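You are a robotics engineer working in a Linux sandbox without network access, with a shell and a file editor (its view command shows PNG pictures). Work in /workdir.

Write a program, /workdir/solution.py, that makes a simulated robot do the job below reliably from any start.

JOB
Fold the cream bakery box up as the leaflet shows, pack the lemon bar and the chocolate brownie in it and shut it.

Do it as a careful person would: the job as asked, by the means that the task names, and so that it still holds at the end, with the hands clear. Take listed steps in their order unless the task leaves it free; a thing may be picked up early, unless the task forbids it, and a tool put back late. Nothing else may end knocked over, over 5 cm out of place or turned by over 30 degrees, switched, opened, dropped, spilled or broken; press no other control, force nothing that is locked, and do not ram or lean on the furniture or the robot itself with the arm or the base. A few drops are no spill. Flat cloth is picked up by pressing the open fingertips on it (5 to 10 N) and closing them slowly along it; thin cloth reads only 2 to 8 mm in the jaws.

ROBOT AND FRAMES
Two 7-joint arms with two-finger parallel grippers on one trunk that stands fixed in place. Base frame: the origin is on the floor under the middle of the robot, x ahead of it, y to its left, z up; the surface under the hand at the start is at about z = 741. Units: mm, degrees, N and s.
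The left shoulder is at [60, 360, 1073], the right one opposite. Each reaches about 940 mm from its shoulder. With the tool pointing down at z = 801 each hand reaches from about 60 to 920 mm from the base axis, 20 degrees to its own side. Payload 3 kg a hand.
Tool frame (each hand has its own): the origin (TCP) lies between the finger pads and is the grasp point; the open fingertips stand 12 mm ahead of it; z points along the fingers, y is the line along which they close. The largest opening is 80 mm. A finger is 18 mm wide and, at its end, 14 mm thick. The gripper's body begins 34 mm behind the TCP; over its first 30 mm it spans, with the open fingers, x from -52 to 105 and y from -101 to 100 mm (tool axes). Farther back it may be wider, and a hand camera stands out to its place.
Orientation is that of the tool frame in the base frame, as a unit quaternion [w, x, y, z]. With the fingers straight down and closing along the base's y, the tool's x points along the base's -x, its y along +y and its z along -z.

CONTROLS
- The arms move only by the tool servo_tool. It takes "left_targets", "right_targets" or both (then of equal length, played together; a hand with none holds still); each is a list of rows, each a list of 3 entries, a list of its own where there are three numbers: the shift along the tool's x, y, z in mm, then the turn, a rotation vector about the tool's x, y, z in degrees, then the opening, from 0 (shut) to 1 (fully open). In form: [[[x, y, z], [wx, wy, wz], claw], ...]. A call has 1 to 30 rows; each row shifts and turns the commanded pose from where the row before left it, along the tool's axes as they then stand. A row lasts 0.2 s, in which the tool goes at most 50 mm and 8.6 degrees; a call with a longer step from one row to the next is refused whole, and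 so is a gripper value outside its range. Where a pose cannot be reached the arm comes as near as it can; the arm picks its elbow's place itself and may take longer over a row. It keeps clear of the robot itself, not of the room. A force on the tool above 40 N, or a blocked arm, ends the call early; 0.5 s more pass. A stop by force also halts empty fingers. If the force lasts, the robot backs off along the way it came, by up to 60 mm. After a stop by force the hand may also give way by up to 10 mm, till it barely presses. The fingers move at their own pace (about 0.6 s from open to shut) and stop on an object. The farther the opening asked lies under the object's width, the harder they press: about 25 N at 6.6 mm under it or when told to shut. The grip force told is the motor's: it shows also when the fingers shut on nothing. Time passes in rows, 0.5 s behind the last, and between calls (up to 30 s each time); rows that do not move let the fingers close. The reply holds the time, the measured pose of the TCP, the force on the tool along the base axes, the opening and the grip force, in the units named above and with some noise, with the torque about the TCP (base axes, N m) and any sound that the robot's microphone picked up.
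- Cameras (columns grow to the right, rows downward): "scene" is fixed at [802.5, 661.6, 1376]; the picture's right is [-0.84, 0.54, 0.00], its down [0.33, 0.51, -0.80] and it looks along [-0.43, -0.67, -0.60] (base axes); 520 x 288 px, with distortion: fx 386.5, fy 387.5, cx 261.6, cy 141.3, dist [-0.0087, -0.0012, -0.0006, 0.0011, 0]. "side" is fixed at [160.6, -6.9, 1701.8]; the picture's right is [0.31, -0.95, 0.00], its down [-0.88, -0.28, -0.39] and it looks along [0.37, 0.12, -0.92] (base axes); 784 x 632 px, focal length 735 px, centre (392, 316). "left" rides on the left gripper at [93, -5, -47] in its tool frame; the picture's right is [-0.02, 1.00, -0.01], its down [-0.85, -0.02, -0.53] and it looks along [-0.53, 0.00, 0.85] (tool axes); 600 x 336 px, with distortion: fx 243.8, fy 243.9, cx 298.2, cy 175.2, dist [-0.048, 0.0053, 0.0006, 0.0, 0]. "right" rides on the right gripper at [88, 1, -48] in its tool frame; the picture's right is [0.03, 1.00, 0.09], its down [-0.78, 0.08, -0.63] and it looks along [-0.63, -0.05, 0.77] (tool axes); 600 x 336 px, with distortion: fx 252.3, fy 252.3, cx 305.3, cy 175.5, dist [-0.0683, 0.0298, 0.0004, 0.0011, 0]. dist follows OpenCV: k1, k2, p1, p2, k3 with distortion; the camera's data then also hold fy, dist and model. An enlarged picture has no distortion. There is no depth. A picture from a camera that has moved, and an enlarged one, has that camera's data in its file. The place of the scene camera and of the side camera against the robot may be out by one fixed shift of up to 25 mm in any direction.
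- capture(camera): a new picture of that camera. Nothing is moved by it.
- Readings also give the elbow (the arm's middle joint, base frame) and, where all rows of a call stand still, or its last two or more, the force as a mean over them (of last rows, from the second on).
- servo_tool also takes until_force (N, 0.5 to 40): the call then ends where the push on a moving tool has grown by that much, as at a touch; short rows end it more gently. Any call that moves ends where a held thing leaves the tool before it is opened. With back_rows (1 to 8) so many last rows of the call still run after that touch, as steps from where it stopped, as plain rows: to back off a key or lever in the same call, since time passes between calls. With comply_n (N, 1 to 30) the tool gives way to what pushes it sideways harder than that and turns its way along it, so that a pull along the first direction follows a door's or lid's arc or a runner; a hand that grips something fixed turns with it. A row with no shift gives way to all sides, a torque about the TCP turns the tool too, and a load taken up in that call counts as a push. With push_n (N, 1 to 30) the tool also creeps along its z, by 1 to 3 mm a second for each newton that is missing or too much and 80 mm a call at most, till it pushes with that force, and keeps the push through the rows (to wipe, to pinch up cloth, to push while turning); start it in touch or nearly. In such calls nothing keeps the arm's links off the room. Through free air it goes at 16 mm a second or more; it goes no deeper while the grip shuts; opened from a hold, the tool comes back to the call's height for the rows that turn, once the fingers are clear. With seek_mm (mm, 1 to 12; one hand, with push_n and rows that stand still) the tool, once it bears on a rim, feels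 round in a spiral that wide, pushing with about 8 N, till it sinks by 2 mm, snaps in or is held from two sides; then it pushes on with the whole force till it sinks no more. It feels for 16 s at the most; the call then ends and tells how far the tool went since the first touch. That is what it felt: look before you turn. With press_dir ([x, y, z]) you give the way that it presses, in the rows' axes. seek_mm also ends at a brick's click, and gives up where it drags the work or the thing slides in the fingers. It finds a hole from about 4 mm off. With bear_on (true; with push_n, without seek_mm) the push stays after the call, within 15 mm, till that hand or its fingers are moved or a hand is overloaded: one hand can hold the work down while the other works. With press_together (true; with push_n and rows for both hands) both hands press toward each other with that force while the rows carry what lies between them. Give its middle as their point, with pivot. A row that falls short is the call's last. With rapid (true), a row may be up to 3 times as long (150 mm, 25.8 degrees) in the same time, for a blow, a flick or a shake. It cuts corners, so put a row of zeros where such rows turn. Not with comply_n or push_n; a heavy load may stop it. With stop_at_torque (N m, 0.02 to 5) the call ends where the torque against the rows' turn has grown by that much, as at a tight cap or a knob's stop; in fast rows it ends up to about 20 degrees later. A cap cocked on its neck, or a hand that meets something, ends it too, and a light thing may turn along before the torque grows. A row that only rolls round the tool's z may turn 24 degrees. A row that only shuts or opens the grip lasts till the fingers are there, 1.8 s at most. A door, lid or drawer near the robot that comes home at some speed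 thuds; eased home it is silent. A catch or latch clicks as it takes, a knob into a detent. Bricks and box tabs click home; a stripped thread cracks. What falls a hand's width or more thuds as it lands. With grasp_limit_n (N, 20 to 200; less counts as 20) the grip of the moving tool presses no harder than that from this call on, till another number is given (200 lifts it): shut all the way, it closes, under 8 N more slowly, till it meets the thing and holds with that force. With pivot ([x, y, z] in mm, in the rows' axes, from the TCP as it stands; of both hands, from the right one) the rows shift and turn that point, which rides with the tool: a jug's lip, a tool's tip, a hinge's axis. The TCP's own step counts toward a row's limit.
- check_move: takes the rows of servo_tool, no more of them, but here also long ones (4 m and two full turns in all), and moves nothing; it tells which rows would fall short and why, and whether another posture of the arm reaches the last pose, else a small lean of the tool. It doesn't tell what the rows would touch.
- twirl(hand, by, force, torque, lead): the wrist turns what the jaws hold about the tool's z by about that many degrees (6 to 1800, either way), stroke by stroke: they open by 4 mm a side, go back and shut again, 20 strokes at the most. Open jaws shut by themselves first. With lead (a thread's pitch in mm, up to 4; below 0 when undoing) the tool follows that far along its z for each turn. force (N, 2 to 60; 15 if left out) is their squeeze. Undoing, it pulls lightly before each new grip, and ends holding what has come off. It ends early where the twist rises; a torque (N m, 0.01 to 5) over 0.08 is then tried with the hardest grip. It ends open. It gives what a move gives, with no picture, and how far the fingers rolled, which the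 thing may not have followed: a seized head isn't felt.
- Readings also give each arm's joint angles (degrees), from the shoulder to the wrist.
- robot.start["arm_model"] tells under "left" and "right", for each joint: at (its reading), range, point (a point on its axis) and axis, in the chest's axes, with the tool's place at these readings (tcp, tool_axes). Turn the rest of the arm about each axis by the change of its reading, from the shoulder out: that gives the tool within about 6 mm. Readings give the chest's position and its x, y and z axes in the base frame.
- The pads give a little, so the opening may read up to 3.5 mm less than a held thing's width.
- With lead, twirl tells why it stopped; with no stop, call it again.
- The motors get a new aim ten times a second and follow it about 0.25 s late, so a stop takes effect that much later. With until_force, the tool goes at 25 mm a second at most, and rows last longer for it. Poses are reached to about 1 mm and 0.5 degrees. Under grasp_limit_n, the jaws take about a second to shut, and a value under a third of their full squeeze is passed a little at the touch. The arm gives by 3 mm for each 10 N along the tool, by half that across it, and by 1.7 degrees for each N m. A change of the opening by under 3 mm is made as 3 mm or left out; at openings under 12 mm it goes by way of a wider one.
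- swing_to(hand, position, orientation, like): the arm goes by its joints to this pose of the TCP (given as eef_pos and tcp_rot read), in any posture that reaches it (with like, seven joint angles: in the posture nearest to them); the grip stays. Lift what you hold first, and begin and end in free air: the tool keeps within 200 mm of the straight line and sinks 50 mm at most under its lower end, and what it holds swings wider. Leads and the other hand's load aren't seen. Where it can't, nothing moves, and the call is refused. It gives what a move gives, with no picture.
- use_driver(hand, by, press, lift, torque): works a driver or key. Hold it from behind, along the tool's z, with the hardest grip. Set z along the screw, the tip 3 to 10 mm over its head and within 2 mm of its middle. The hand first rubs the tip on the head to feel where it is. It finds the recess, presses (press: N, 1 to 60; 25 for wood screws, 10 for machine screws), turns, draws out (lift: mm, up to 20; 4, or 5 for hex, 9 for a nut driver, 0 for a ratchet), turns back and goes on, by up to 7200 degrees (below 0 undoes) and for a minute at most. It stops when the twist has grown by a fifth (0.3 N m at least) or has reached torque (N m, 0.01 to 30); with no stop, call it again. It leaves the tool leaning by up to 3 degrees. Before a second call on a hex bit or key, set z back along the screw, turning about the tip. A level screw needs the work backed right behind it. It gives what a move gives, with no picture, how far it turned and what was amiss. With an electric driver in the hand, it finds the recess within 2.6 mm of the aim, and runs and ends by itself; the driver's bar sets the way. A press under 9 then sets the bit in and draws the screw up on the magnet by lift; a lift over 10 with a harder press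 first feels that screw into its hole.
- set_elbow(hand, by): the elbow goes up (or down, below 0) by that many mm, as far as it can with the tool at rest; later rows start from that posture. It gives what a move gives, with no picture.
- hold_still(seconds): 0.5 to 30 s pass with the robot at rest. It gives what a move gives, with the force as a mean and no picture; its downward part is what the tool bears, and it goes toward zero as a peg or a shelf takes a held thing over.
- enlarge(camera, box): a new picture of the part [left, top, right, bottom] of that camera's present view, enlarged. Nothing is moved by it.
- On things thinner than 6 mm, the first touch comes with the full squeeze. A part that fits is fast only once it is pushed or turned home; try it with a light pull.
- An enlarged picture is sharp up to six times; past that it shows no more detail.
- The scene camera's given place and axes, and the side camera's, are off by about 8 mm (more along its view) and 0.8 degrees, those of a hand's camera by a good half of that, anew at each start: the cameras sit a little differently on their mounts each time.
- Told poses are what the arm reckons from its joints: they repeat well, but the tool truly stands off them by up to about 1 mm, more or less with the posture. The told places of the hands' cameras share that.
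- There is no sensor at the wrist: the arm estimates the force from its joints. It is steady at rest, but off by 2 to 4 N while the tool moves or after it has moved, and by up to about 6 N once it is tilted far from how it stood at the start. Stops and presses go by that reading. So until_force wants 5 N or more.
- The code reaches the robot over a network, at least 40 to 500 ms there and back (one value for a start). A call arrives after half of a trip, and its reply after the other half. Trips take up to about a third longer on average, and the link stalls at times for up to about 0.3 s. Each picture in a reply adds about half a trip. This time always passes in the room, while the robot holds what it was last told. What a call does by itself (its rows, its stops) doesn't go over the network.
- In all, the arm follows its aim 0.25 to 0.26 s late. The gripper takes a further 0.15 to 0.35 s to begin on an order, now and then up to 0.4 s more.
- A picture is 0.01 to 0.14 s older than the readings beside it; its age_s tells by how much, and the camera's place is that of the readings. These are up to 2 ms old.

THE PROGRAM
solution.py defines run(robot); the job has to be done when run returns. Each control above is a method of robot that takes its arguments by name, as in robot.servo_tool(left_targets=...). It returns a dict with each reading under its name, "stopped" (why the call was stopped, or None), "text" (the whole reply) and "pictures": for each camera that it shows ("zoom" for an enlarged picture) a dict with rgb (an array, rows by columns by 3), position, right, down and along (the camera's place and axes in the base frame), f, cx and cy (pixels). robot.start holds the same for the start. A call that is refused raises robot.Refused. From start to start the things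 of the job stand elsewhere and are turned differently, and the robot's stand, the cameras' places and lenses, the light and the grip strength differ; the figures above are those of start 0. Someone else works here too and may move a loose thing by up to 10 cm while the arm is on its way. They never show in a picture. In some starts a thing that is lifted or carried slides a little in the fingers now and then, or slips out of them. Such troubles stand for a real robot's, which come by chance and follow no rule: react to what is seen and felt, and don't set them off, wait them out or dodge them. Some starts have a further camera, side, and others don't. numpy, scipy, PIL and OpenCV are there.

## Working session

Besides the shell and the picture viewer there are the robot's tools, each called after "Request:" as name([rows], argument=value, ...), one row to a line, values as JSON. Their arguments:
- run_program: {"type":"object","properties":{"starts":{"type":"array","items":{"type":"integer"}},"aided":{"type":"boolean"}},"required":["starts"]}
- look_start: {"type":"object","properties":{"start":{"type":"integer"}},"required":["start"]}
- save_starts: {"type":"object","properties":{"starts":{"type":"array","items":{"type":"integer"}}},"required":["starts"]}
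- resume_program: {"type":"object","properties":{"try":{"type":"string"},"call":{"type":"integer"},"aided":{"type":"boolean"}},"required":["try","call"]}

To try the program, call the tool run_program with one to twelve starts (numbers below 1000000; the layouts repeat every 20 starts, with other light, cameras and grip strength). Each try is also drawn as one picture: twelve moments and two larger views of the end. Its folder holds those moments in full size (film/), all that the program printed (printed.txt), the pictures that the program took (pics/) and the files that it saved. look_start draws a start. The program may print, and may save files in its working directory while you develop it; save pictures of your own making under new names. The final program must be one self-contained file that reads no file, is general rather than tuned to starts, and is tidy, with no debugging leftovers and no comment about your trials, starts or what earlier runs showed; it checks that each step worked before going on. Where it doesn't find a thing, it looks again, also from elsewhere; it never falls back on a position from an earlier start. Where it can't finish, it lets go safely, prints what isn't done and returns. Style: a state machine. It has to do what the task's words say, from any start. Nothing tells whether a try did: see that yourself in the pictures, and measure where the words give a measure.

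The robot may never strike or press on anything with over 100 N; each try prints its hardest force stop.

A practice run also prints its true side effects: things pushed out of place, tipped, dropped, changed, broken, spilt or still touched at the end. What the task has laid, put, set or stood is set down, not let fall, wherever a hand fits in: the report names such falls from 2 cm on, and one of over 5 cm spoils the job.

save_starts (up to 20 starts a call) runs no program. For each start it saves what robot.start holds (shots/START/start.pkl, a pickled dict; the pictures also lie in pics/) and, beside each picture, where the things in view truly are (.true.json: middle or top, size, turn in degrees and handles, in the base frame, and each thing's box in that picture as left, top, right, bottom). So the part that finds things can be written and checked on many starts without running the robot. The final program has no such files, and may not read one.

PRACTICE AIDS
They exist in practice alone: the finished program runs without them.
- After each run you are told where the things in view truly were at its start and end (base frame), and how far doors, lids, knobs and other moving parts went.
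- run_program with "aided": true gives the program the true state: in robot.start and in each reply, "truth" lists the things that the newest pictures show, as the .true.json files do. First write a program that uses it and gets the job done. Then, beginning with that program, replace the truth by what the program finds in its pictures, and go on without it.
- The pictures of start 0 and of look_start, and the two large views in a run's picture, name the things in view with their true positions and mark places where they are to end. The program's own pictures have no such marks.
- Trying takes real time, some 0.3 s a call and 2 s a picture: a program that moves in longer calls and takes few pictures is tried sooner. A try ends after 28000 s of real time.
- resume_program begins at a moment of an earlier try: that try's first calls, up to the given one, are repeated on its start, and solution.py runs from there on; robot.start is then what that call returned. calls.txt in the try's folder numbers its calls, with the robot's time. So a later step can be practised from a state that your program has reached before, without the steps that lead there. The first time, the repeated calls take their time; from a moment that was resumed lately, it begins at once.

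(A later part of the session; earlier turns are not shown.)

```bash
cd /workdir && ls && cat lib.py
```

```text
cam.py
e1.py
e2.py
e3.py
e4.py
e5.py
e6.py
e7.py
last.sh
lib.py
pics
prim.py
runs
shots
solution.py
start0
truth.py
v
import numpy as np, pickle, cv2
from scipy.spatial.transform import Rotation as Rot
HANDS=('left','right')
def rot(ax,a): return Rot.from_euler(ax,a,degrees=True).as_matrix()
DOWN=np.diag([-1.,1,-1])
def pose(p,R=np.eye(3)):
    T=np.eye(4);T[:3,:3]=R;T[:3,3]=p;return T
def q2R(q): return Rot.from_quat([q[1],q[2],q[3],q[0]]).as_matrix()
def R2q(R):
    q=Rot.from_matrix(R).as_quat(); return [float(q[3]),float(q[0]),float(q[1]),float(q[2])]
_log=open('log.txt','w')
def log(*a):
    print(*a,file=_log,flush=True)
np.set_printoptions(precision=1,suppress=True,linewidth=200)
SHORT={'left side':'Ls','right side':'Rs','left front ear':'Lfe','right front ear':'Rfe','left back ear':'Lbe','right back ear':'Rbe','front wall':'F','wall top':'T','inner wall':'I','back wall':'B','lid':'lid','lid flap':'flap','left lid wing':'Lw','right lid wing':'Rw'}
def fm(v,n=1): return ','.join(f'{x:.{n}f}' for x in v)
class Bump(SystemExit): pass
class Rig:
    def __init__(s,robot):
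        s.robot=robot;s.r=robot.start;s.truth={};s.n=0;s.states=[]
        s.cmd={h:s.meas(h) for h in HANDS}
        s.open={h:min(80,s.r[h+'_grip_width']) for h in HANDS}
        s.B=np.eye(4);s.n=-1
        if s.r['time_s']>0:
            import glob
            for f in sorted(glob.glob('/workdir/runs/*/states.pkl'))[::-1]:
                ok=[st for st in pickle.load(open(f,'rb')) if abs(st['t']-s.r['time_s'])<3 and all(np.allclose(st['pos'][h],s.r[h+'_eef_pos'],atol=1) for h in HANDS)]
                if ok:
                    st=ok[-1];s.cmd,s.open,s.B,s.n=st['cmd'],st['open'],st['B'],st['n']-1;log('resumed',f);break
        s.note(s.r)
        if s.B[2,3]==0:
            if 'cream bakery box' not in s.truth: s.cap('scene')
            s.B=s.truebox()
    def meas(s,h): return pose(s.r[h+'_eef_pos'],q2R(s.r[h+'_tcp_rot']))
    def note(s,r):
        s.n+=1
        if 'left_eef_pos' in r: s.r=r
        s.now={t['name'].replace('cream bakery box ',''):t for t in r.get('truth',[])}
        s.truth.update(s.now)
        s.states.append(dict(cmd=dict(s.cmd),open=dict(s.open),B=s.B.copy(),t=r.get('time_s',s.r['time_s']),n=s.n,pos={h:s.r[h+'_eef_pos'] for h in HANDS}))
        pickle.dump(s.states,open('states.pkl','wb'))
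    def truebox(s):
        b=s.truth['cream bakery box']
        return pose([*b['centre'][:2],b['foot_top_z'][0]],rot('z',b['yaw']+180))
    def ang(s):
        b=s.now.get('cream bakery box')
        return ' '.join(f"{v}={s.now[k]['now']:.0f}" for k,v in SHORT.items() if k in s.now and abs(s.now[k]['now'])>0.5)+(f" box({b['centre'][0]:.0f},{b['centre'][1]:.0f},{b['centre'][2]:.0f},{(b['yaw']+360)%360-180:.0f},t{b['tilt']})" if b else '')
    def show(s,tag,*hands):
        Bi=np.linalg.inv(s.B);t=''
        for h in hands:
            m=s.meas(h)
            t+=f" {h[0].upper()} p({fm((Bi@m)[:3,3])}) e({fm(Bi[:3,:3]@(m-s.cmd[h])[:3,3])}) F({fm(Bi[:3,:3]@s.r[h+'_force'],0)}) w{s.r[h+'_grip_width']:.0f}"
        log(s.n,tag,t,s.ang(),*[l for l in s.r['text'].split('\n') if 'sound' in l or 'click' in l or 'heard' in l])
    def cap(s,c):
        r=s.robot.capture(camera=c);s.note(r);return r['pictures'][c]
    def swing(s,h,T,**kw):
        s.cmd[h]=T.copy();s.note(s.robot.swing_to(hand=h,position=[float(x) for x in T[:3,3]],orientation=R2q(T[:3,:3]),**kw))
    def hold(s,t): s.note(s.robot.hold_still(seconds=t))
    def play(s,paths,**kw):
        n=max(len(p) for p in paths.values())
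        for k in range(0,n,30):
            args={}
            for h,p in paths.items():
                rows=[]
                for i in range(k,min(n,k+30)):
                    T,o=p[min(i,len(p)-1)]
                    D=np.linalg.inv(s.cmd[h])@T
                    d=np.round(D[:3,3],1);w=np.round(Rot.from_matrix(D[:3,:3]).as_rotvec(degrees=True),1)
                    rows.append([d.tolist(),w.tolist(),float(np.clip(o/80,0,1))])
                    s.cmd[h]=s.cmd[h]@pose(d,Rot.from_rotvec(w,degrees=True).as_matrix());s.open[h]=o
                args[h+'_targets']=rows
            s.note(s.robot.servo_tool(**args,**kw))
            extra=s.r['text'].split('chest axes')[1].split('\n',1)[1:]
            if extra and not s.r['stopped'] and len(extra[0])>45: log('   text:',extra[0][:400])
            if s.r['stopped']:
                log('   stopped:',s.r['stopped'][:130])
                for h in HANDS: s.cmd[h]=s.meas(h)
                if 'until_force' not in kw: s.show('at stop',*HANDS);raise Bump
                return False
            for h in paths:
                e=np.linalg.inv(s.cmd[h])@s.meas(h)
                if np.linalg.norm(e[:3,3])>14 or Rot.from_matrix(e[:3,:3]).magnitude()>0.09:
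                    log('   SHORT',h,e[:3,3],s.r['text'].split('time_s')[0][:400],'|',s.r['text'].split('chest axes')[1][60:]);s.show('short',*HANDS);log(s.r['left_joint angles'],s.r['right_joint angles']);D=np.linalg.inv(e)
                    log(s.robot.check_move(**{h+'_targets':[[D[:3,3].tolist(),Rot.from_matrix(D[:3,:3]).as_rotvec(degrees=True).tolist(),s.open[h]/80]]})['text'][:400]);raise SystemExit
        return True
    def line(s,A,Bp,o0,o1,step=30,turn=7):
        rv=Rot.from_matrix(A[:3,:3].T@Bp[:3,:3]).as_rotvec()
        n=int(max(1,np.ceil(np.linalg.norm((Bp-A)[:3,3])/step),np.ceil(np.degrees(np.linalg.norm(rv))/turn)))
        return [(pose(A[:3,3]+(Bp-A)[:3,3]*k/n,A[:3,:3]@Rot.from_rotvec(rv*k/n).as_matrix()),o0+(o1-o0)*k/n) for k in range(1,n+1)]
    def path(s,h,Ts,o=None,step=30,turn=7):
        A=s.cmd[h];p=[];o0=s.open[h] if o is None else o
        for T in Ts:
            o1=o0
            if isinstance(T,tuple): T,o1=T
            p+=s.line(A,T,o0,o1,step,turn);A=T;o0=o1
        return p
    def go(s,h,*Ts,o=None,step=30,turn=7,**kw):
        return s.play({h:s.path(h,Ts,o,step,turn)},**kw)
    def grip(s,h,o,**kw): return s.play({h:[(s.cmd[h],o)]*2},**kw)
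    def at(s,p,R,tip=(0,0,12)):
        "pose whose tool point `tip` is at p (box frame) with orientation R (box frame)"
        return s.B@pose(np.array(p,float)-R@np.array(tip,float),R)
```

```bash
cd /workdir && cat prim.py && cat e6.py && cat e7.py && cat last.sh && cat truth.py cam.py
```

```text
inv=np.linalg.inv
YAW=lambda a:rot('z',a)@DOWN
SIDE={-1:('left',YAW(-90)),1:('right',YAW(90))}
OUT=np.array([0,54,12.]);MID=np.array([0,47,12.]);TIP=np.array([0,0,12.])
sin=lambda a:np.sin(np.radians(a));cos=lambda a:np.cos(np.radians(a))
def err(g,h,F): return F[:3,:3].T@(g.meas(h)-g.cmd[h])[:3,3]
def tipat(g,h,F,tip): return (inv(F)@g.meas(h)@[*tip,1])[:3]
def shifted(T,d): 
    T=T.copy();T[:3,3]+=d;return T
def rise(g,h,z=90):
    T=g.cmd[h].copy();T[2,3]=g.B[2,3]+12+z;g.go(h,T,step=20)
def land(g,h,T):
    for i in range(3):
        try: return g.go(h,T,step=0.7)
        except Bump: pass
def press(g,h,p,R,o,depth=8,surf=3,zt=90,tip=None):
    R=R@rot('x',4)@rot('y',-4);tip=(9,o/2+14,12)
    g.go(h,g.at([*p,zt],R,tip),g.at([*p,surf+3],R,tip),o=o,step=25)
    land(g,h,g.at([*p,surf-depth],R,tip))
def relocate(g):
    z=g.B[2,3];g.B=g.truebox();g.B[2,3]=z
def elbow(g,h):
    q=list(g.r[h+'_joint angles']);d=15-q[2]
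    if d>10:
        g.swing(h,g.cmd[h],like=[q[0]-d,q[1],15,q[3],-10,q[5],q[6]]);log('   elbow',h,q,g.r[h+'_joint angles'])
def park(g,z=130):
    g.go('left',g.at([-30,210,z],YAW(-90)));g.go('right',g.at([30,-210,z],YAW(90)))
    for h in HANDS: elbow(g,h)
def both(g,Ts,o=None,step=30,turn=7,**kw):
    ps={h:g.path(h,T if isinstance(T,list) else [T],o,step,turn) for h,T in Ts.items()}
    return g.play(ps,**kw)
def edge_lift(g,h,hold,F,R,tip,L,o,top=65,creep=2,zt=90):
    "F: flap frame (x outward, origin on hinge line at table level); R in base frame"
    F=F.copy();R=R@rot('x',2*np.sign(tip[1]))@rot('y',-1.5)
    P=lambda x,z:pose((F@[x,0,z,1])[:3]-R@tip,R)
    g.go(h,P(L+6,zt),P(L+6,3.5),o=o,step=25)
    land(g,h,P(L+6,-1));F[2,3]+=tipat(g,h,F,tip)[2]
    hold()
    g.go(h,P(L+5,-1.2),P(L-4,-1.2),step=1.0)
    for i in range(3):
        e=err(g,h,F)[0]
        if e>2: break
        g.go(h,shifted(g.cmd[h],-F[:3,0]*(4.2-e)),step=1.0)
    g.show(f'edge e{e:.1f}',h)
    F[:3,3]+=F[:3,0]*(tipat(g,h,F,tip)[0]+0.5-L)
    g.go(h,*[P(L*cos(a)-4.5-creep*min(1,a/30),L*sin(a)-1.2) for a in np.linspace(0,42,15 if L<50 else 20)],step=5);g.show('lifted',h)
    F[:3,3]-=F[:3,0]*creep*0.5
    z0=max(1.5,L*sin(10)-8)
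    g.go(h,P(L*cos(25),L*sin(25)-3),P(L+3,L*sin(12)),P(L+3,z0),step=8);g.show('seat',h)
    g.go(h,*[P(L*cos(a)+1.5*sin(a)-np.interp(a,[10,50],[3,1]),max(z0,L*sin(a)-8)) for a in np.linspace(10,top,15)],step=5);g.show('raised',h)
    log('   hinge',(inv(g.truebox())@F)[:3,3])
    return P,F
def overfold(g,h,P,L,ang):
    r=0.62*L
    pt=lambda a:P(r*cos(a)+1.5*sin(a),1.5+r*sin(a)-1.5*cos(a))
    g.go(h,*[pt(a) for a in np.linspace(90,ang,8)],step=3);g.show(f'over{ang}',h)
    g.go(h,*[pt(a) for a in np.linspace(ang,95,8)],P(20,r),step=8);g.show('rest',h)
def side(g,sg,ang,v=0,hinge=81.5,L=43.1):
    h,R=SIDE[sg];k,Rk=SIDE[-sg]
    g.go(h,g.at([sg*(hinge+L+6),v,90],R,OUT))
    hold=lambda:press(g,k,[-sg*55,v],Rk,80,tip=MID,depth=9)
    F=g.B@pose([sg*hinge,v,0],rot('z',90-90*sg))
    P,F=edge_lift(g,h,hold,F,g.B[:3,:3]@R,OUT,L,80)
    overfold(g,h,P,L,ang)
    rise(g,h);rise(g,k)
def ear(g,sg,e,pinch=15,z=12):
    h,R=SIDE[-e];r=47 if e>0 else 41
    def P(x,y,o,z=z):
        "x: pad of the inner finger (inward), y: its near side"
        return g.at([sg*(81.5-x+o/2),e*(73.5+y+9),z],R),o
    g.go(h,P(-44,r,70,90),P(-44,r,70),o=70,step=25)
    g.go(h,P(-25,r,70),*[P(r*sin(a)-14,r*cos(a)+1.5*sin(a),70) for a in range(0,46,15)],step=6);g.show('ear45',h)
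    g.go(h,*[P(r*sin(a)-14,r*cos(a)+1.5*sin(a),70) for a in range(60,91,15)],P(27,-15,70),step=6);g.show('ear120',h)
    g.go(h,P(27,-20,40),step=4);g.go(h,P(20,-33,24),P(pinch-1.5,-38,pinch),step=2.5);g.show('pinch',h)
    g.go(h,P(27,-15,55),P(27,15,60),P(27,15,60,90),step=15);g.show('ear rest',h)
def ears(g):
    for e in (1,-1):
        k,Rk=SIDE[e]
        park(g)
        press(g,k,[0,-150*e],Rk,80,depth=8)
        for sg in (-1,1): ear(g,sg,e)
        rise(g,k);relocate(g)
def front(g):
    h='left';L=48
    g.go(h,g.at([0,200,110],YAW(0)),o=0)
    hold=lambda:press(g,'right',[0,-40],YAW(90),0,depth=9)
    P,F=edge_lift(g,h,hold,g.B@pose([0,120,0],rot('z',90)),g.B[:3,:3]@YAW(0),np.array([0,-14,12.]),L,0,top=60,creep=0)
    g.go(h,P(10,37),P(0,38),step=3);g.show('knee',h)
    g.go(h,P(24,34),P(50,18),step=6);g.show('relax',h)
    F=F@pose([-43.5,0,0])
    def Q(x,z,o,t,back=0):
        "x,z: pad edge of the inner finger"
        R=F[:3,:3]@rot('y',t)@rot('z',-90)@DOWN
        return pose((F@[x,0,z,1])[:3]-R@[0,-o/2-back,12],R),o
    def C(f,k,o,t,r=37): return Q(43.5*cos(f)+r*cos(f+k)+3*sin(f+k),1.5+43.5*sin(f)+r*sin(f+k)-3*cos(f+k),o,t,14)
    rise(g,'right',65);press(g,'right',[0,-112],YAW(90),0,depth=7,zt=65)
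    g.go(h,C(0,35,0,0),C(5,50,0,10),step=4)
    for q in [(15,70,0,20),(40,72,45,20),(65,72,45,20),(86,75,45,20)]:
        g.go(h,C(*q),step=3,turn=3);g.show(str(q),h)
    for q in [(-33,47,42,20),(-32,38,37,10),(-26,27,29,0),(-16,21,18,0)]:
        g.go(h,Q(*q),step=2,turn=3);g.show(str(q),h)
    g.go(h,Q(-10.5,19,12,0),step=2);g.grip(h,6);g.show('shut',h);log([l for l in g.r['text'].split('\n')[16:]])
    g.grip(h,40);g.show('open',h);rise(g,h);rise(g,'right')
def run(robot):
    g=Rig(robot);g.B=g.truebox()
    g.cap('scene')
    park(g)
    g.go('right',g.at([140,0,110],YAW(90),OUT))
    side(g,-1,158);relocate(g)
    side(g,1,158);g.cap('scene');relocate(g)
    ears(g);park(g)
    g.cap('left');g.cap('right');g.cap('scene');g.show('end')
    front(g)
    g.cap('left');g.cap('right');g.cap('scene');g.show('end')
def run(robot):
    g=Rig(robot)
    g.cap('side');relocate(g)
    park(g);front(g)
    g.cap('left');g.cap('right');g.cap('scene');g.show('end')
cat $(ls -d /workdir/runs/* | tail -1)/log.txt
import json,glob,numpy as np
def load(i):
    T={}
    for f in glob.glob(f'shots/{i}/pics/*.true.json'):
        for t in json.load(open(f))['things']: T[t['name']]=t
    return T
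if __name__=='__main__':
  names=set()
  for i in range(20):
    T=load(i); names|=set(T)
    b=T['cream bakery box']
    print(i,b['centre'],b['size'],b['yaw'],b['foot_top_z'],'|',T['serving board']['centre'],T['serving board']['yaw'],'|',*[ (T[n]['centre'][:2],T[n]['size'],T[n]['yaw']) for n in('lemon bar','chocolate brownie')])
  print(names)
  for i in range(20):
    T=load(i);b=T['cream bakery box'];a=np.radians(b['yaw']+180);R=np.array([[np.cos(a),np.sin(a)],[-np.sin(a),np.cos(a)]])
    f=lambda n,k:np.round(R@(np.array(T['cream bakery box '+n][k][:2])-b['centre'][:2])).astype(int)
    print(i,b['size'],f('left side','pivot'),f('left side','centre'),f('front wall','pivot'),f('front wall','centre'),f('back wall','pivot'),f('lid','pivot'),f('lid flap','pivot'),f('lid flap','centre'),f('left lid wing','pivot'),f('left lid wing','centre'),f('left front ear','pivot'),f('left front ear','centre'),f('left back ear','pivot'),f('left back ear','centre'))
import json,cv2,numpy as np
def loadpic(p):
    c=json.load(open(p+'.json')); c={k:(np.array(v) if isinstance(v,list) else v) for k,v in c.items()}
    c['rgb']=cv2.imread(p+'.png')[:,:,::-1].copy(); return c
def project(c,P):
    d=np.asarray(P,float)-c['position']; z=d@c['along']; x=d@c['right']/z; y=d@c['down']/z
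    if c.get('dist') is not None:
        k1,k2,p1,p2,k3=c['dist']; r=x*x+y*y; g=1+k1*r+k2*r*r+k3*r**3
        x,y=x*g+2*p1*x*y+p2*(r+2*x*x),y*g+p1*(r+2*y*y)+2*p2*x*y
    return np.stack([c['cx']+c['f']*x,c['cy']+c.get('fy',c['f'])*y],-1)
def rect(c,o,ex,ey,xr,yr,s):
    X,Y=np.meshgrid(np.arange(xr[0],xr[1],s),np.arange(yr[0],yr[1],s))
    P=np.asarray(o)+X[...,None]*ex+Y[...,None]*ey
    uv=project(c,P).astype(np.float32)
    return cv2.remap(c['rgb'],uv[...,0],uv[...,1],cv2.INTER_CUBIC)
```

```bash
cd /workdir && ls v pics runs runs/033_start10 runs/033_start10/* | head -120; cat runs/029_start10/log.txt; cat runs/021_start10/log.txt
```

```text
runs/033_start10/calls.txt
runs/033_start10/film.png
runs/033_start10/log.txt
runs/033_start10/printed.txt
runs/033_start10/solution.py
runs/033_start10/states.pkl

pics:

runs:
002_start0
003_start13
004_start13
005_start15
006_start15
007_start15
008_start15
009_start15
010_start15
011_start15
012_start15
013_start15
014_start10
015_start10
016_start18
017_start10
018_start10
019_start10
020_start10
021_start10
022_start10
023_start10
024_start10
025_start10
026_start10
027_start10
028_start10
029_start10
030_start10
031_start10
032_start10
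033_start10

runs/033_start10:
calls.txt
film
film.png
log.txt
pics
printed.txt
solution.py
states.pkl

runs/033_start10/film:
00_169s.png
01_169s.png
02_179s.png
03_179s.png
04_189s.png
05_199s.png
06_211s.png
07_223s.png
08_236s.png
09_236s.png
10_245s.png
11_246s.png

runs/033_start10/pics:
086_scene.json
086_scene.png
087_side.json
087_side.png
126_left.json
126_left.png
127_right.json
127_right.png
128_scene.json
128_scene.png

v:
003_right.png
004_zoom.png
005_zoom.png
006_zoom.png
007_zoom.png
008_zoom.png
012_zoom.png
013_zoom.png
014_zoom.png
a.png
b.png
end.png
scene.png
side0.png
side1.png
resumed /workdir/runs/028_start10/states.pkl
   elbow right [35.4, 8.5, -39.3, 143.8, 10.5, 30.0, -108.7] [-10.9, 6.5, 5.5, 144.1, -1.3, 29.2, -100.3]
15 edge e2.2  L p(0.0,180.2,12.8) e(0.0,2.2,1.0) F(-1,8,3) w0 Ls=72 Rs=71 Lfe=87 Rfe=85 Lbe=88 Rbe=86 box(473,-197,736,6,t0)
16 lifted  L p(0.2,154.5,73.6) e(0.1,1.8,0.6) F(-0,6,1) w0 Ls=72 Rs=71 Lfe=87 Rfe=85 Lbe=88 Rbe=86 F=30 T=14 I=12 box(474,-197,736,6,t0)
17 seat  L p(0.3,183.7,21.4) e(0.3,-0.0,0.5) F(-1,-1,-1) w0 Ls=72 Rs=71 Lfe=87 Rfe=85 Lbe=88 Rbe=86 F=11 T=1 I=1 box(474,-197,736,6,t0)
18 raised  L p(0.1,135.6,85.0) e(0.1,0.3,0.8) F(-1,2,0) w0 Ls=72 Rs=71 Lfe=87 Rfe=85 Lbe=88 Rbe=86 F=53 T=8 I=7 box(474,-197,736,6,t0)
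   hinge [-1.  75.3  1. ]
19 (45, 72, 0, 15)  L p(0.2,123.8,85.5) e(0.3,0.4,0.9) F(-0,2,-0) w0 Ls=72 Rs=71 Lfe=87 Rfe=85 Lbe=88 Rbe=86 F=62 T=7 I=6 box(474,-197,736,6,t0)
20 (30, 70, 0, 28)  L p(0.1,112.0,82.4) e(0.1,1.2,0.8) F(-0,3,1) w0 Ls=72 Rs=71 Lfe=87 Rfe=85 Lbe=88 Rbe=86 F=73 T=6 I=5 box(474,-197,736,6,t0)
24 (30, 70, 40, 28)  L p(-0.3,128.6,72.7) e(-0.2,0.1,0.5) F(-1,1,1) w40 Ls=72 Rs=72 Lfe=87 Rfe=85 Lbe=87 Rbe=85 F=46 T=3 I=2 B=3 box(481,-236,741,7,t3)
25 (5, 68, 40, 28)  L p(-0.6,104.2,71.4) e(-0.6,0.7,1.2) F(-2,2,0) w40 Ls=72 Rs=72 Lfe=87 Rfe=85 Lbe=87 Rbe=85 F=65 T=4 I=3 box(481,-236,737,7,t0)
26 (-12, 62, 40, 25)  L p(0.0,87.3,66.3) e(0.0,0.9,0.9) F(-0,2,0) w40 Ls=72 Rs=72 Lfe=87 Rfe=85 Lbe=87 Rbe=85 F=77 T=4 I=3 box(481,-236,737,7,t0)
27 (-25, 54, 40, 25)  L p(0.6,74.4,59.1) e(0.6,1.0,1.7) F(-1,2,2) w40 Ls=72 Rs=71 Lfe=89 Rfe=89 Lbe=87 Rbe=85 F=88 T=4 I=3 box(481,-236,736,7,t0)
28 (-33, 46, 40, 22)  L p(0.3,66.4,53.6) e(0.4,1.1,3.0) F(-1,3,5) w40 Ls=71 Rs=70 Lfe=117 Rfe=115 Lbe=87 Rbe=85 F=97 T=5 I=3 box(481,-236,736,7,t0)
29 (-32, 36, 36, 10)  L p(1.1,63.8,48.7) e(1.1,0.8,3.0) F(-1,3,5) w36 Ls=68 Rs=68 Lfe=134 Rfe=134 Lbe=87 Rbe=85 F=102 T=2 I=1 box(481,-236,736,7,t0)
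30 (-25, 26, 28, 0)  L p(1.6,60.1,51.3) e(1.6,-4.2,12.3) F(-1,-0,19) w27 Ls=67 Rs=67 Lfe=120 Rfe=120 Lbe=87 Rbe=85 F=99 T=11 I=11 box(481,-236,736,7,t0)
   SHORT left [ -1.5  -4.2 -13.3]  | , 1.0]]
31 short  L p(1.5,64.6,46.3) e(1.5,-4.2,13.3) F(-2,0,20) w16 R p(0.4,-135.4,15.1) e(0.4,-0.4,8.1) F(-5,-0,22) w80 Ls=67 Rs=67 Lfe=90 Rfe=90 Lbe=87 Rbe=85 F=84 T=22 I=28 box(481,-236,736,7,t0)
[48.6, 40.2, 1.7, 106.6, -1.0, 31.8, 56.7] [-3.9, 24.9, 4.7, 147.2, -14.2, 8.1, -81.5]
every row is in reach
8 edge e3.2  L p(-177.8,0.4,12.6) e(-3.2,0.4,1.1) F(-8,1,2) w79  box(472,-193,736,6,t0)
9 lifted  L p(-175.0,0.9,24.2) e(-3.6,0.9,-1.3) F(-7,1,-3) w79 Ls=1 Rs=8 box(474,-193,738,5,t1)
   hinge [-123.1   -1.2   11.7] [-82.6  -1.2   0. ]
10 60  L p(-158.3,-0.8,42.5) e(-6.5,-0.7,2.5) F(-15,3,6) w78 Ls=1 Rs=42 box(479,-193,736,6,t0)
11 over158  L p(-111.3,-1.0,31.1) e(-0.9,-1.0,6.2) F(-4,3,11) w80 Ls=1 Rs=136 Rfe=-3 Rbe=-3 box(479,-193,736,6,t0)
12 rest  L p(-155.2,0.4,38.7) e(-0.6,0.4,-0.0) F(-1,0,0) w80 Ls=1 Rs=71 Rfe=-1 Rbe=-1 box(478,-193,736,6,t0)
18 edge e3.2  R p(177.8,-0.8,12.6) e(3.2,-0.8,1.1) F(8,-1,-1) w79 Ls=2 Rs=71 Rfe=-1 Rbe=-1 box(476,-195,736,6,t0)
19 lifted  R p(174.5,-0.5,26.0) e(3.2,-0.6,0.5) F(9,-0,-4) w79 Ls=9 Rs=71 Rfe=-1 Rbe=-1 B=1 box(475,-195,740,6,t2)
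   hinge [121.8   1.2  13.4] [81.4  1.9  0. ]
20 60  R p(156.9,-0.6,45.9) e(5.5,-0.6,5.9) F(13,-3,6) w78 Ls=50 Rs=71 Rfe=-1 Rbe=-1 box(472,-196,736,6,t0)
21 over158  R p(112.3,0.4,31.5) e(2.3,0.4,6.6) F(3,-1,12) w80 Ls=137 Rs=71 Lfe=-4 Rfe=-1 Lbe=-4 Rbe=-1 box(472,-196,736,6,t0)
22 rest  R p(153.7,-0.4,38.9) e(-0.5,-0.4,0.2) F(-1,-0,-2) w80 Ls=72 Rs=71 Lfe=-1 Rfe=-1 Lbe=-1 Rbe=-1 box(472,-196,736,6,t0)
30 ear45  L p(-97.5,117.4,24.0) e(-0.2,0.6,-0.0) F(-1,1,0) w70 Rs=87 Rfe=50 Lbe=-1 Rbe=-1 box(473,-196,737,6,t0)
31 ear120  L p(-90.7,67.5,25.0) e(-1.2,-0.0,1.0) F(0,1,-0) w70 Rs=73 Rfe=119 Lbe=-1 Rbe=-1 box(473,-196,737,6,t0)
33 pinch  L p(-76.4,44.9,24.3) e(-0.9,0.4,0.3) F(-1,1,0) w15 Rs=87 Rfe=163 Lbe=-1 Rbe=-1 box(473,-196,737,6,t0)
34 ear rest  L p(-84.9,97.3,102.5) e(-0.4,-0.2,0.5) F(-1,0,-1) w60 Rs=71 Rfe=85 Lbe=-1 Rbe=-1 box(473,-196,737,6,t0)
36 ear45  L p(96.8,116.6,23.8) e(-0.5,-0.2,-0.2) F(-1,1,-0) w70 Ls=87 Lfe=51 Lbe=-1 Rbe=-1 box(473,-196,737,6,t0)
37 ear120  L p(88.5,68.1,23.9) e(-1.0,0.6,-0.1) F(-2,2,0) w70 Ls=76 Lfe=118 Lbe=-1 Rbe=-1 box(473,-196,737,6,t0)
39 pinch  L p(75.5,45.0,24.4) e(0.0,0.5,0.4) F(1,2,1) w15 Ls=90 Lfe=162 Lbe=-1 Rbe=-1 box(473,-196,737,6,t0)
40 ear rest  L p(83.6,97.7,102.5) e(-0.9,0.2,0.5) F(-2,0,-1) w60 Ls=72 Lfe=87 Lbe=-1 Rbe=-1 box(473,-196,737,6,t0)
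46 ear45  R p(-101.8,-112.9,24.5) e(-0.3,-0.3,0.5) F(-2,-1,1) w70 Ls=72 Rs=89 Lfe=87 Rfe=85 Lbe=-1 Rbe=50 box(473,-196,737,6,t0)
47 ear120  R p(-89.5,-67.6,24.4) e(0.1,-0.1,0.4) F(-0,-2,0) w70 Ls=72 Rs=76 Lfe=87 Rfe=85 Lbe=-1 Rbe=121 box(473,-196,737,6,t0)
49 pinch  R p(-75.9,-44.2,24.2) e(-0.4,0.3,0.2) F(-1,-0,-1) w14 Ls=72 Rs=88 Lfe=87 Rfe=85 Lbe=-1 Rbe=165 box(474,-196,737,6,t0)
50 ear rest  R p(-85.0,-97.1,102.6) e(-0.5,0.3,0.6) F(0,0,-2) w60 Ls=72 Rs=71 Lfe=87 Rfe=85 Lbe=-1 Rbe=86 box(474,-197,737,6,t0)
52 ear45  R p(100.9,-113.1,24.2) e(-0.6,-0.5,0.2) F(0,-1,-1) w70 Ls=89 Rs=71 Lfe=87 Rfe=85 Lbe=52 Rbe=86 box(474,-197,737,6,t0)
53 ear120  R p(89.4,-67.1,24.0) e(-0.1,0.4,0.0) F(-0,-1,-1) w70 Ls=78 Rs=71 Lfe=87 Rfe=85 Lbe=119 Rbe=86 box(474,-197,737,6,t0)
55 pinch  R p(76.0,-45.1,24.6) e(0.5,-0.6,0.6) F(3,-3,-1) w15 Ls=90 Rs=71 Lfe=87 Rfe=85 Lbe=163 Rbe=86 box(473,-197,737,6,t0)
56 ear rest  R p(84.5,-97.4,101.6) e(-0.0,0.1,-0.4) F(-0,1,-1) w60 Ls=72 Rs=71 Lfe=87 Rfe=85 Lbe=88 Rbe=86 box(473,-197,737,6,t0)
62 end  Lfe=87 Rfe=85 Lbe=88 Rbe=86 box(473,-197,737,6,t0)
66 edge e2.2  L p(-0.4,180.1,12.7) e(-0.4,2.2,1.2) F(-2,8,4) w0 Ls=72 Rs=71 Lfe=87 Rfe=85 Lbe=88 Rbe=86 box(473,-197,736,6,t0)
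67 edge e4.1  L p(-0.4,179.7,12.8) e(-0.5,4.1,1.3) F(-2,12,5) w0 Ls=72 Rs=71 Lfe=87 Rfe=85 Lbe=88 Rbe=86 box(473,-197,736,6,t0)
68 lifted  L p(0.3,176.4,28.8) e(0.3,3.6,-0.7) F(-0,10,1) w0 Ls=72 Rs=71 Lfe=87 Rfe=85 Lbe=88 Rbe=86 F=5 T=5 I=5 box(474,-198,736,6,t0)
   hinge [ -0.6 163.6  16.7] [-0.9 74.2  0. ]
69 seat  L p(-0.2,182.0,15.3) e(-0.2,0.4,0.3) F(-2,0,0) w0 Ls=72 Rs=71 Lfe=87 Rfe=85 Lbe=88 Rbe=86 T=1 I=1 box(474,-198,736,6,t0)
72 f40  L p(0.7,155.2,57.7) e(0.8,1.9,0.9) F(-1,4,2) w0 Lfe=87 Rfe=85 Lbe=88 Rbe=86 F=6 T=36 I=17 box(475,-199,737,6,t0)
73 f65  L p(-0.4,121.5,75.6) e(-0.4,-0.2,-0.3) F(-1,2,-1) w0 Lfe=87 Rfe=85 Lbe=88 Rbe=86 T=17 I=3 box(475,-199,737,6,t0)
74 (60, 60, 40, 20)  L p(-0.7,156.4,64.5) e(-0.6,0.4,0.1) F(-1,-0,1) w40 Lfe=87 Rfe=85 Lbe=88 Rbe=86 T=17 I=3 box(475,-199,737,6,t0)
75 (15, 60, 40, 20)  L p(-0.8,111.0,64.6) e(-0.8,-0.0,0.2) F(-1,1,-0) w40 Lfe=87 Rfe=85 Lbe=88 Rbe=86 T=17 I=3 box(475,-199,737,6,t0)
76 (-5, 54, 40, 20)  L p(-0.8,91.6,58.9) e(-0.8,0.6,0.4) F(-1,1,0) w40 Rs=71 Lfe=87 Rfe=85 Lbe=88 Rbe=86 T=17 I=3 box(475,-199,737,6,t0)
77 (-18, 48, 40, 20)  L p(-0.5,77.6,52.5) e(-0.4,-0.5,0.1) F(-2,1,1) w40 Rs=71 Lfe=87 Rfe=85 Lbe=88 Rbe=86 T=17 I=3 box(475,-199,737,6,t0)
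   SHORT left [ 0.4 13.7 -7.7]
```

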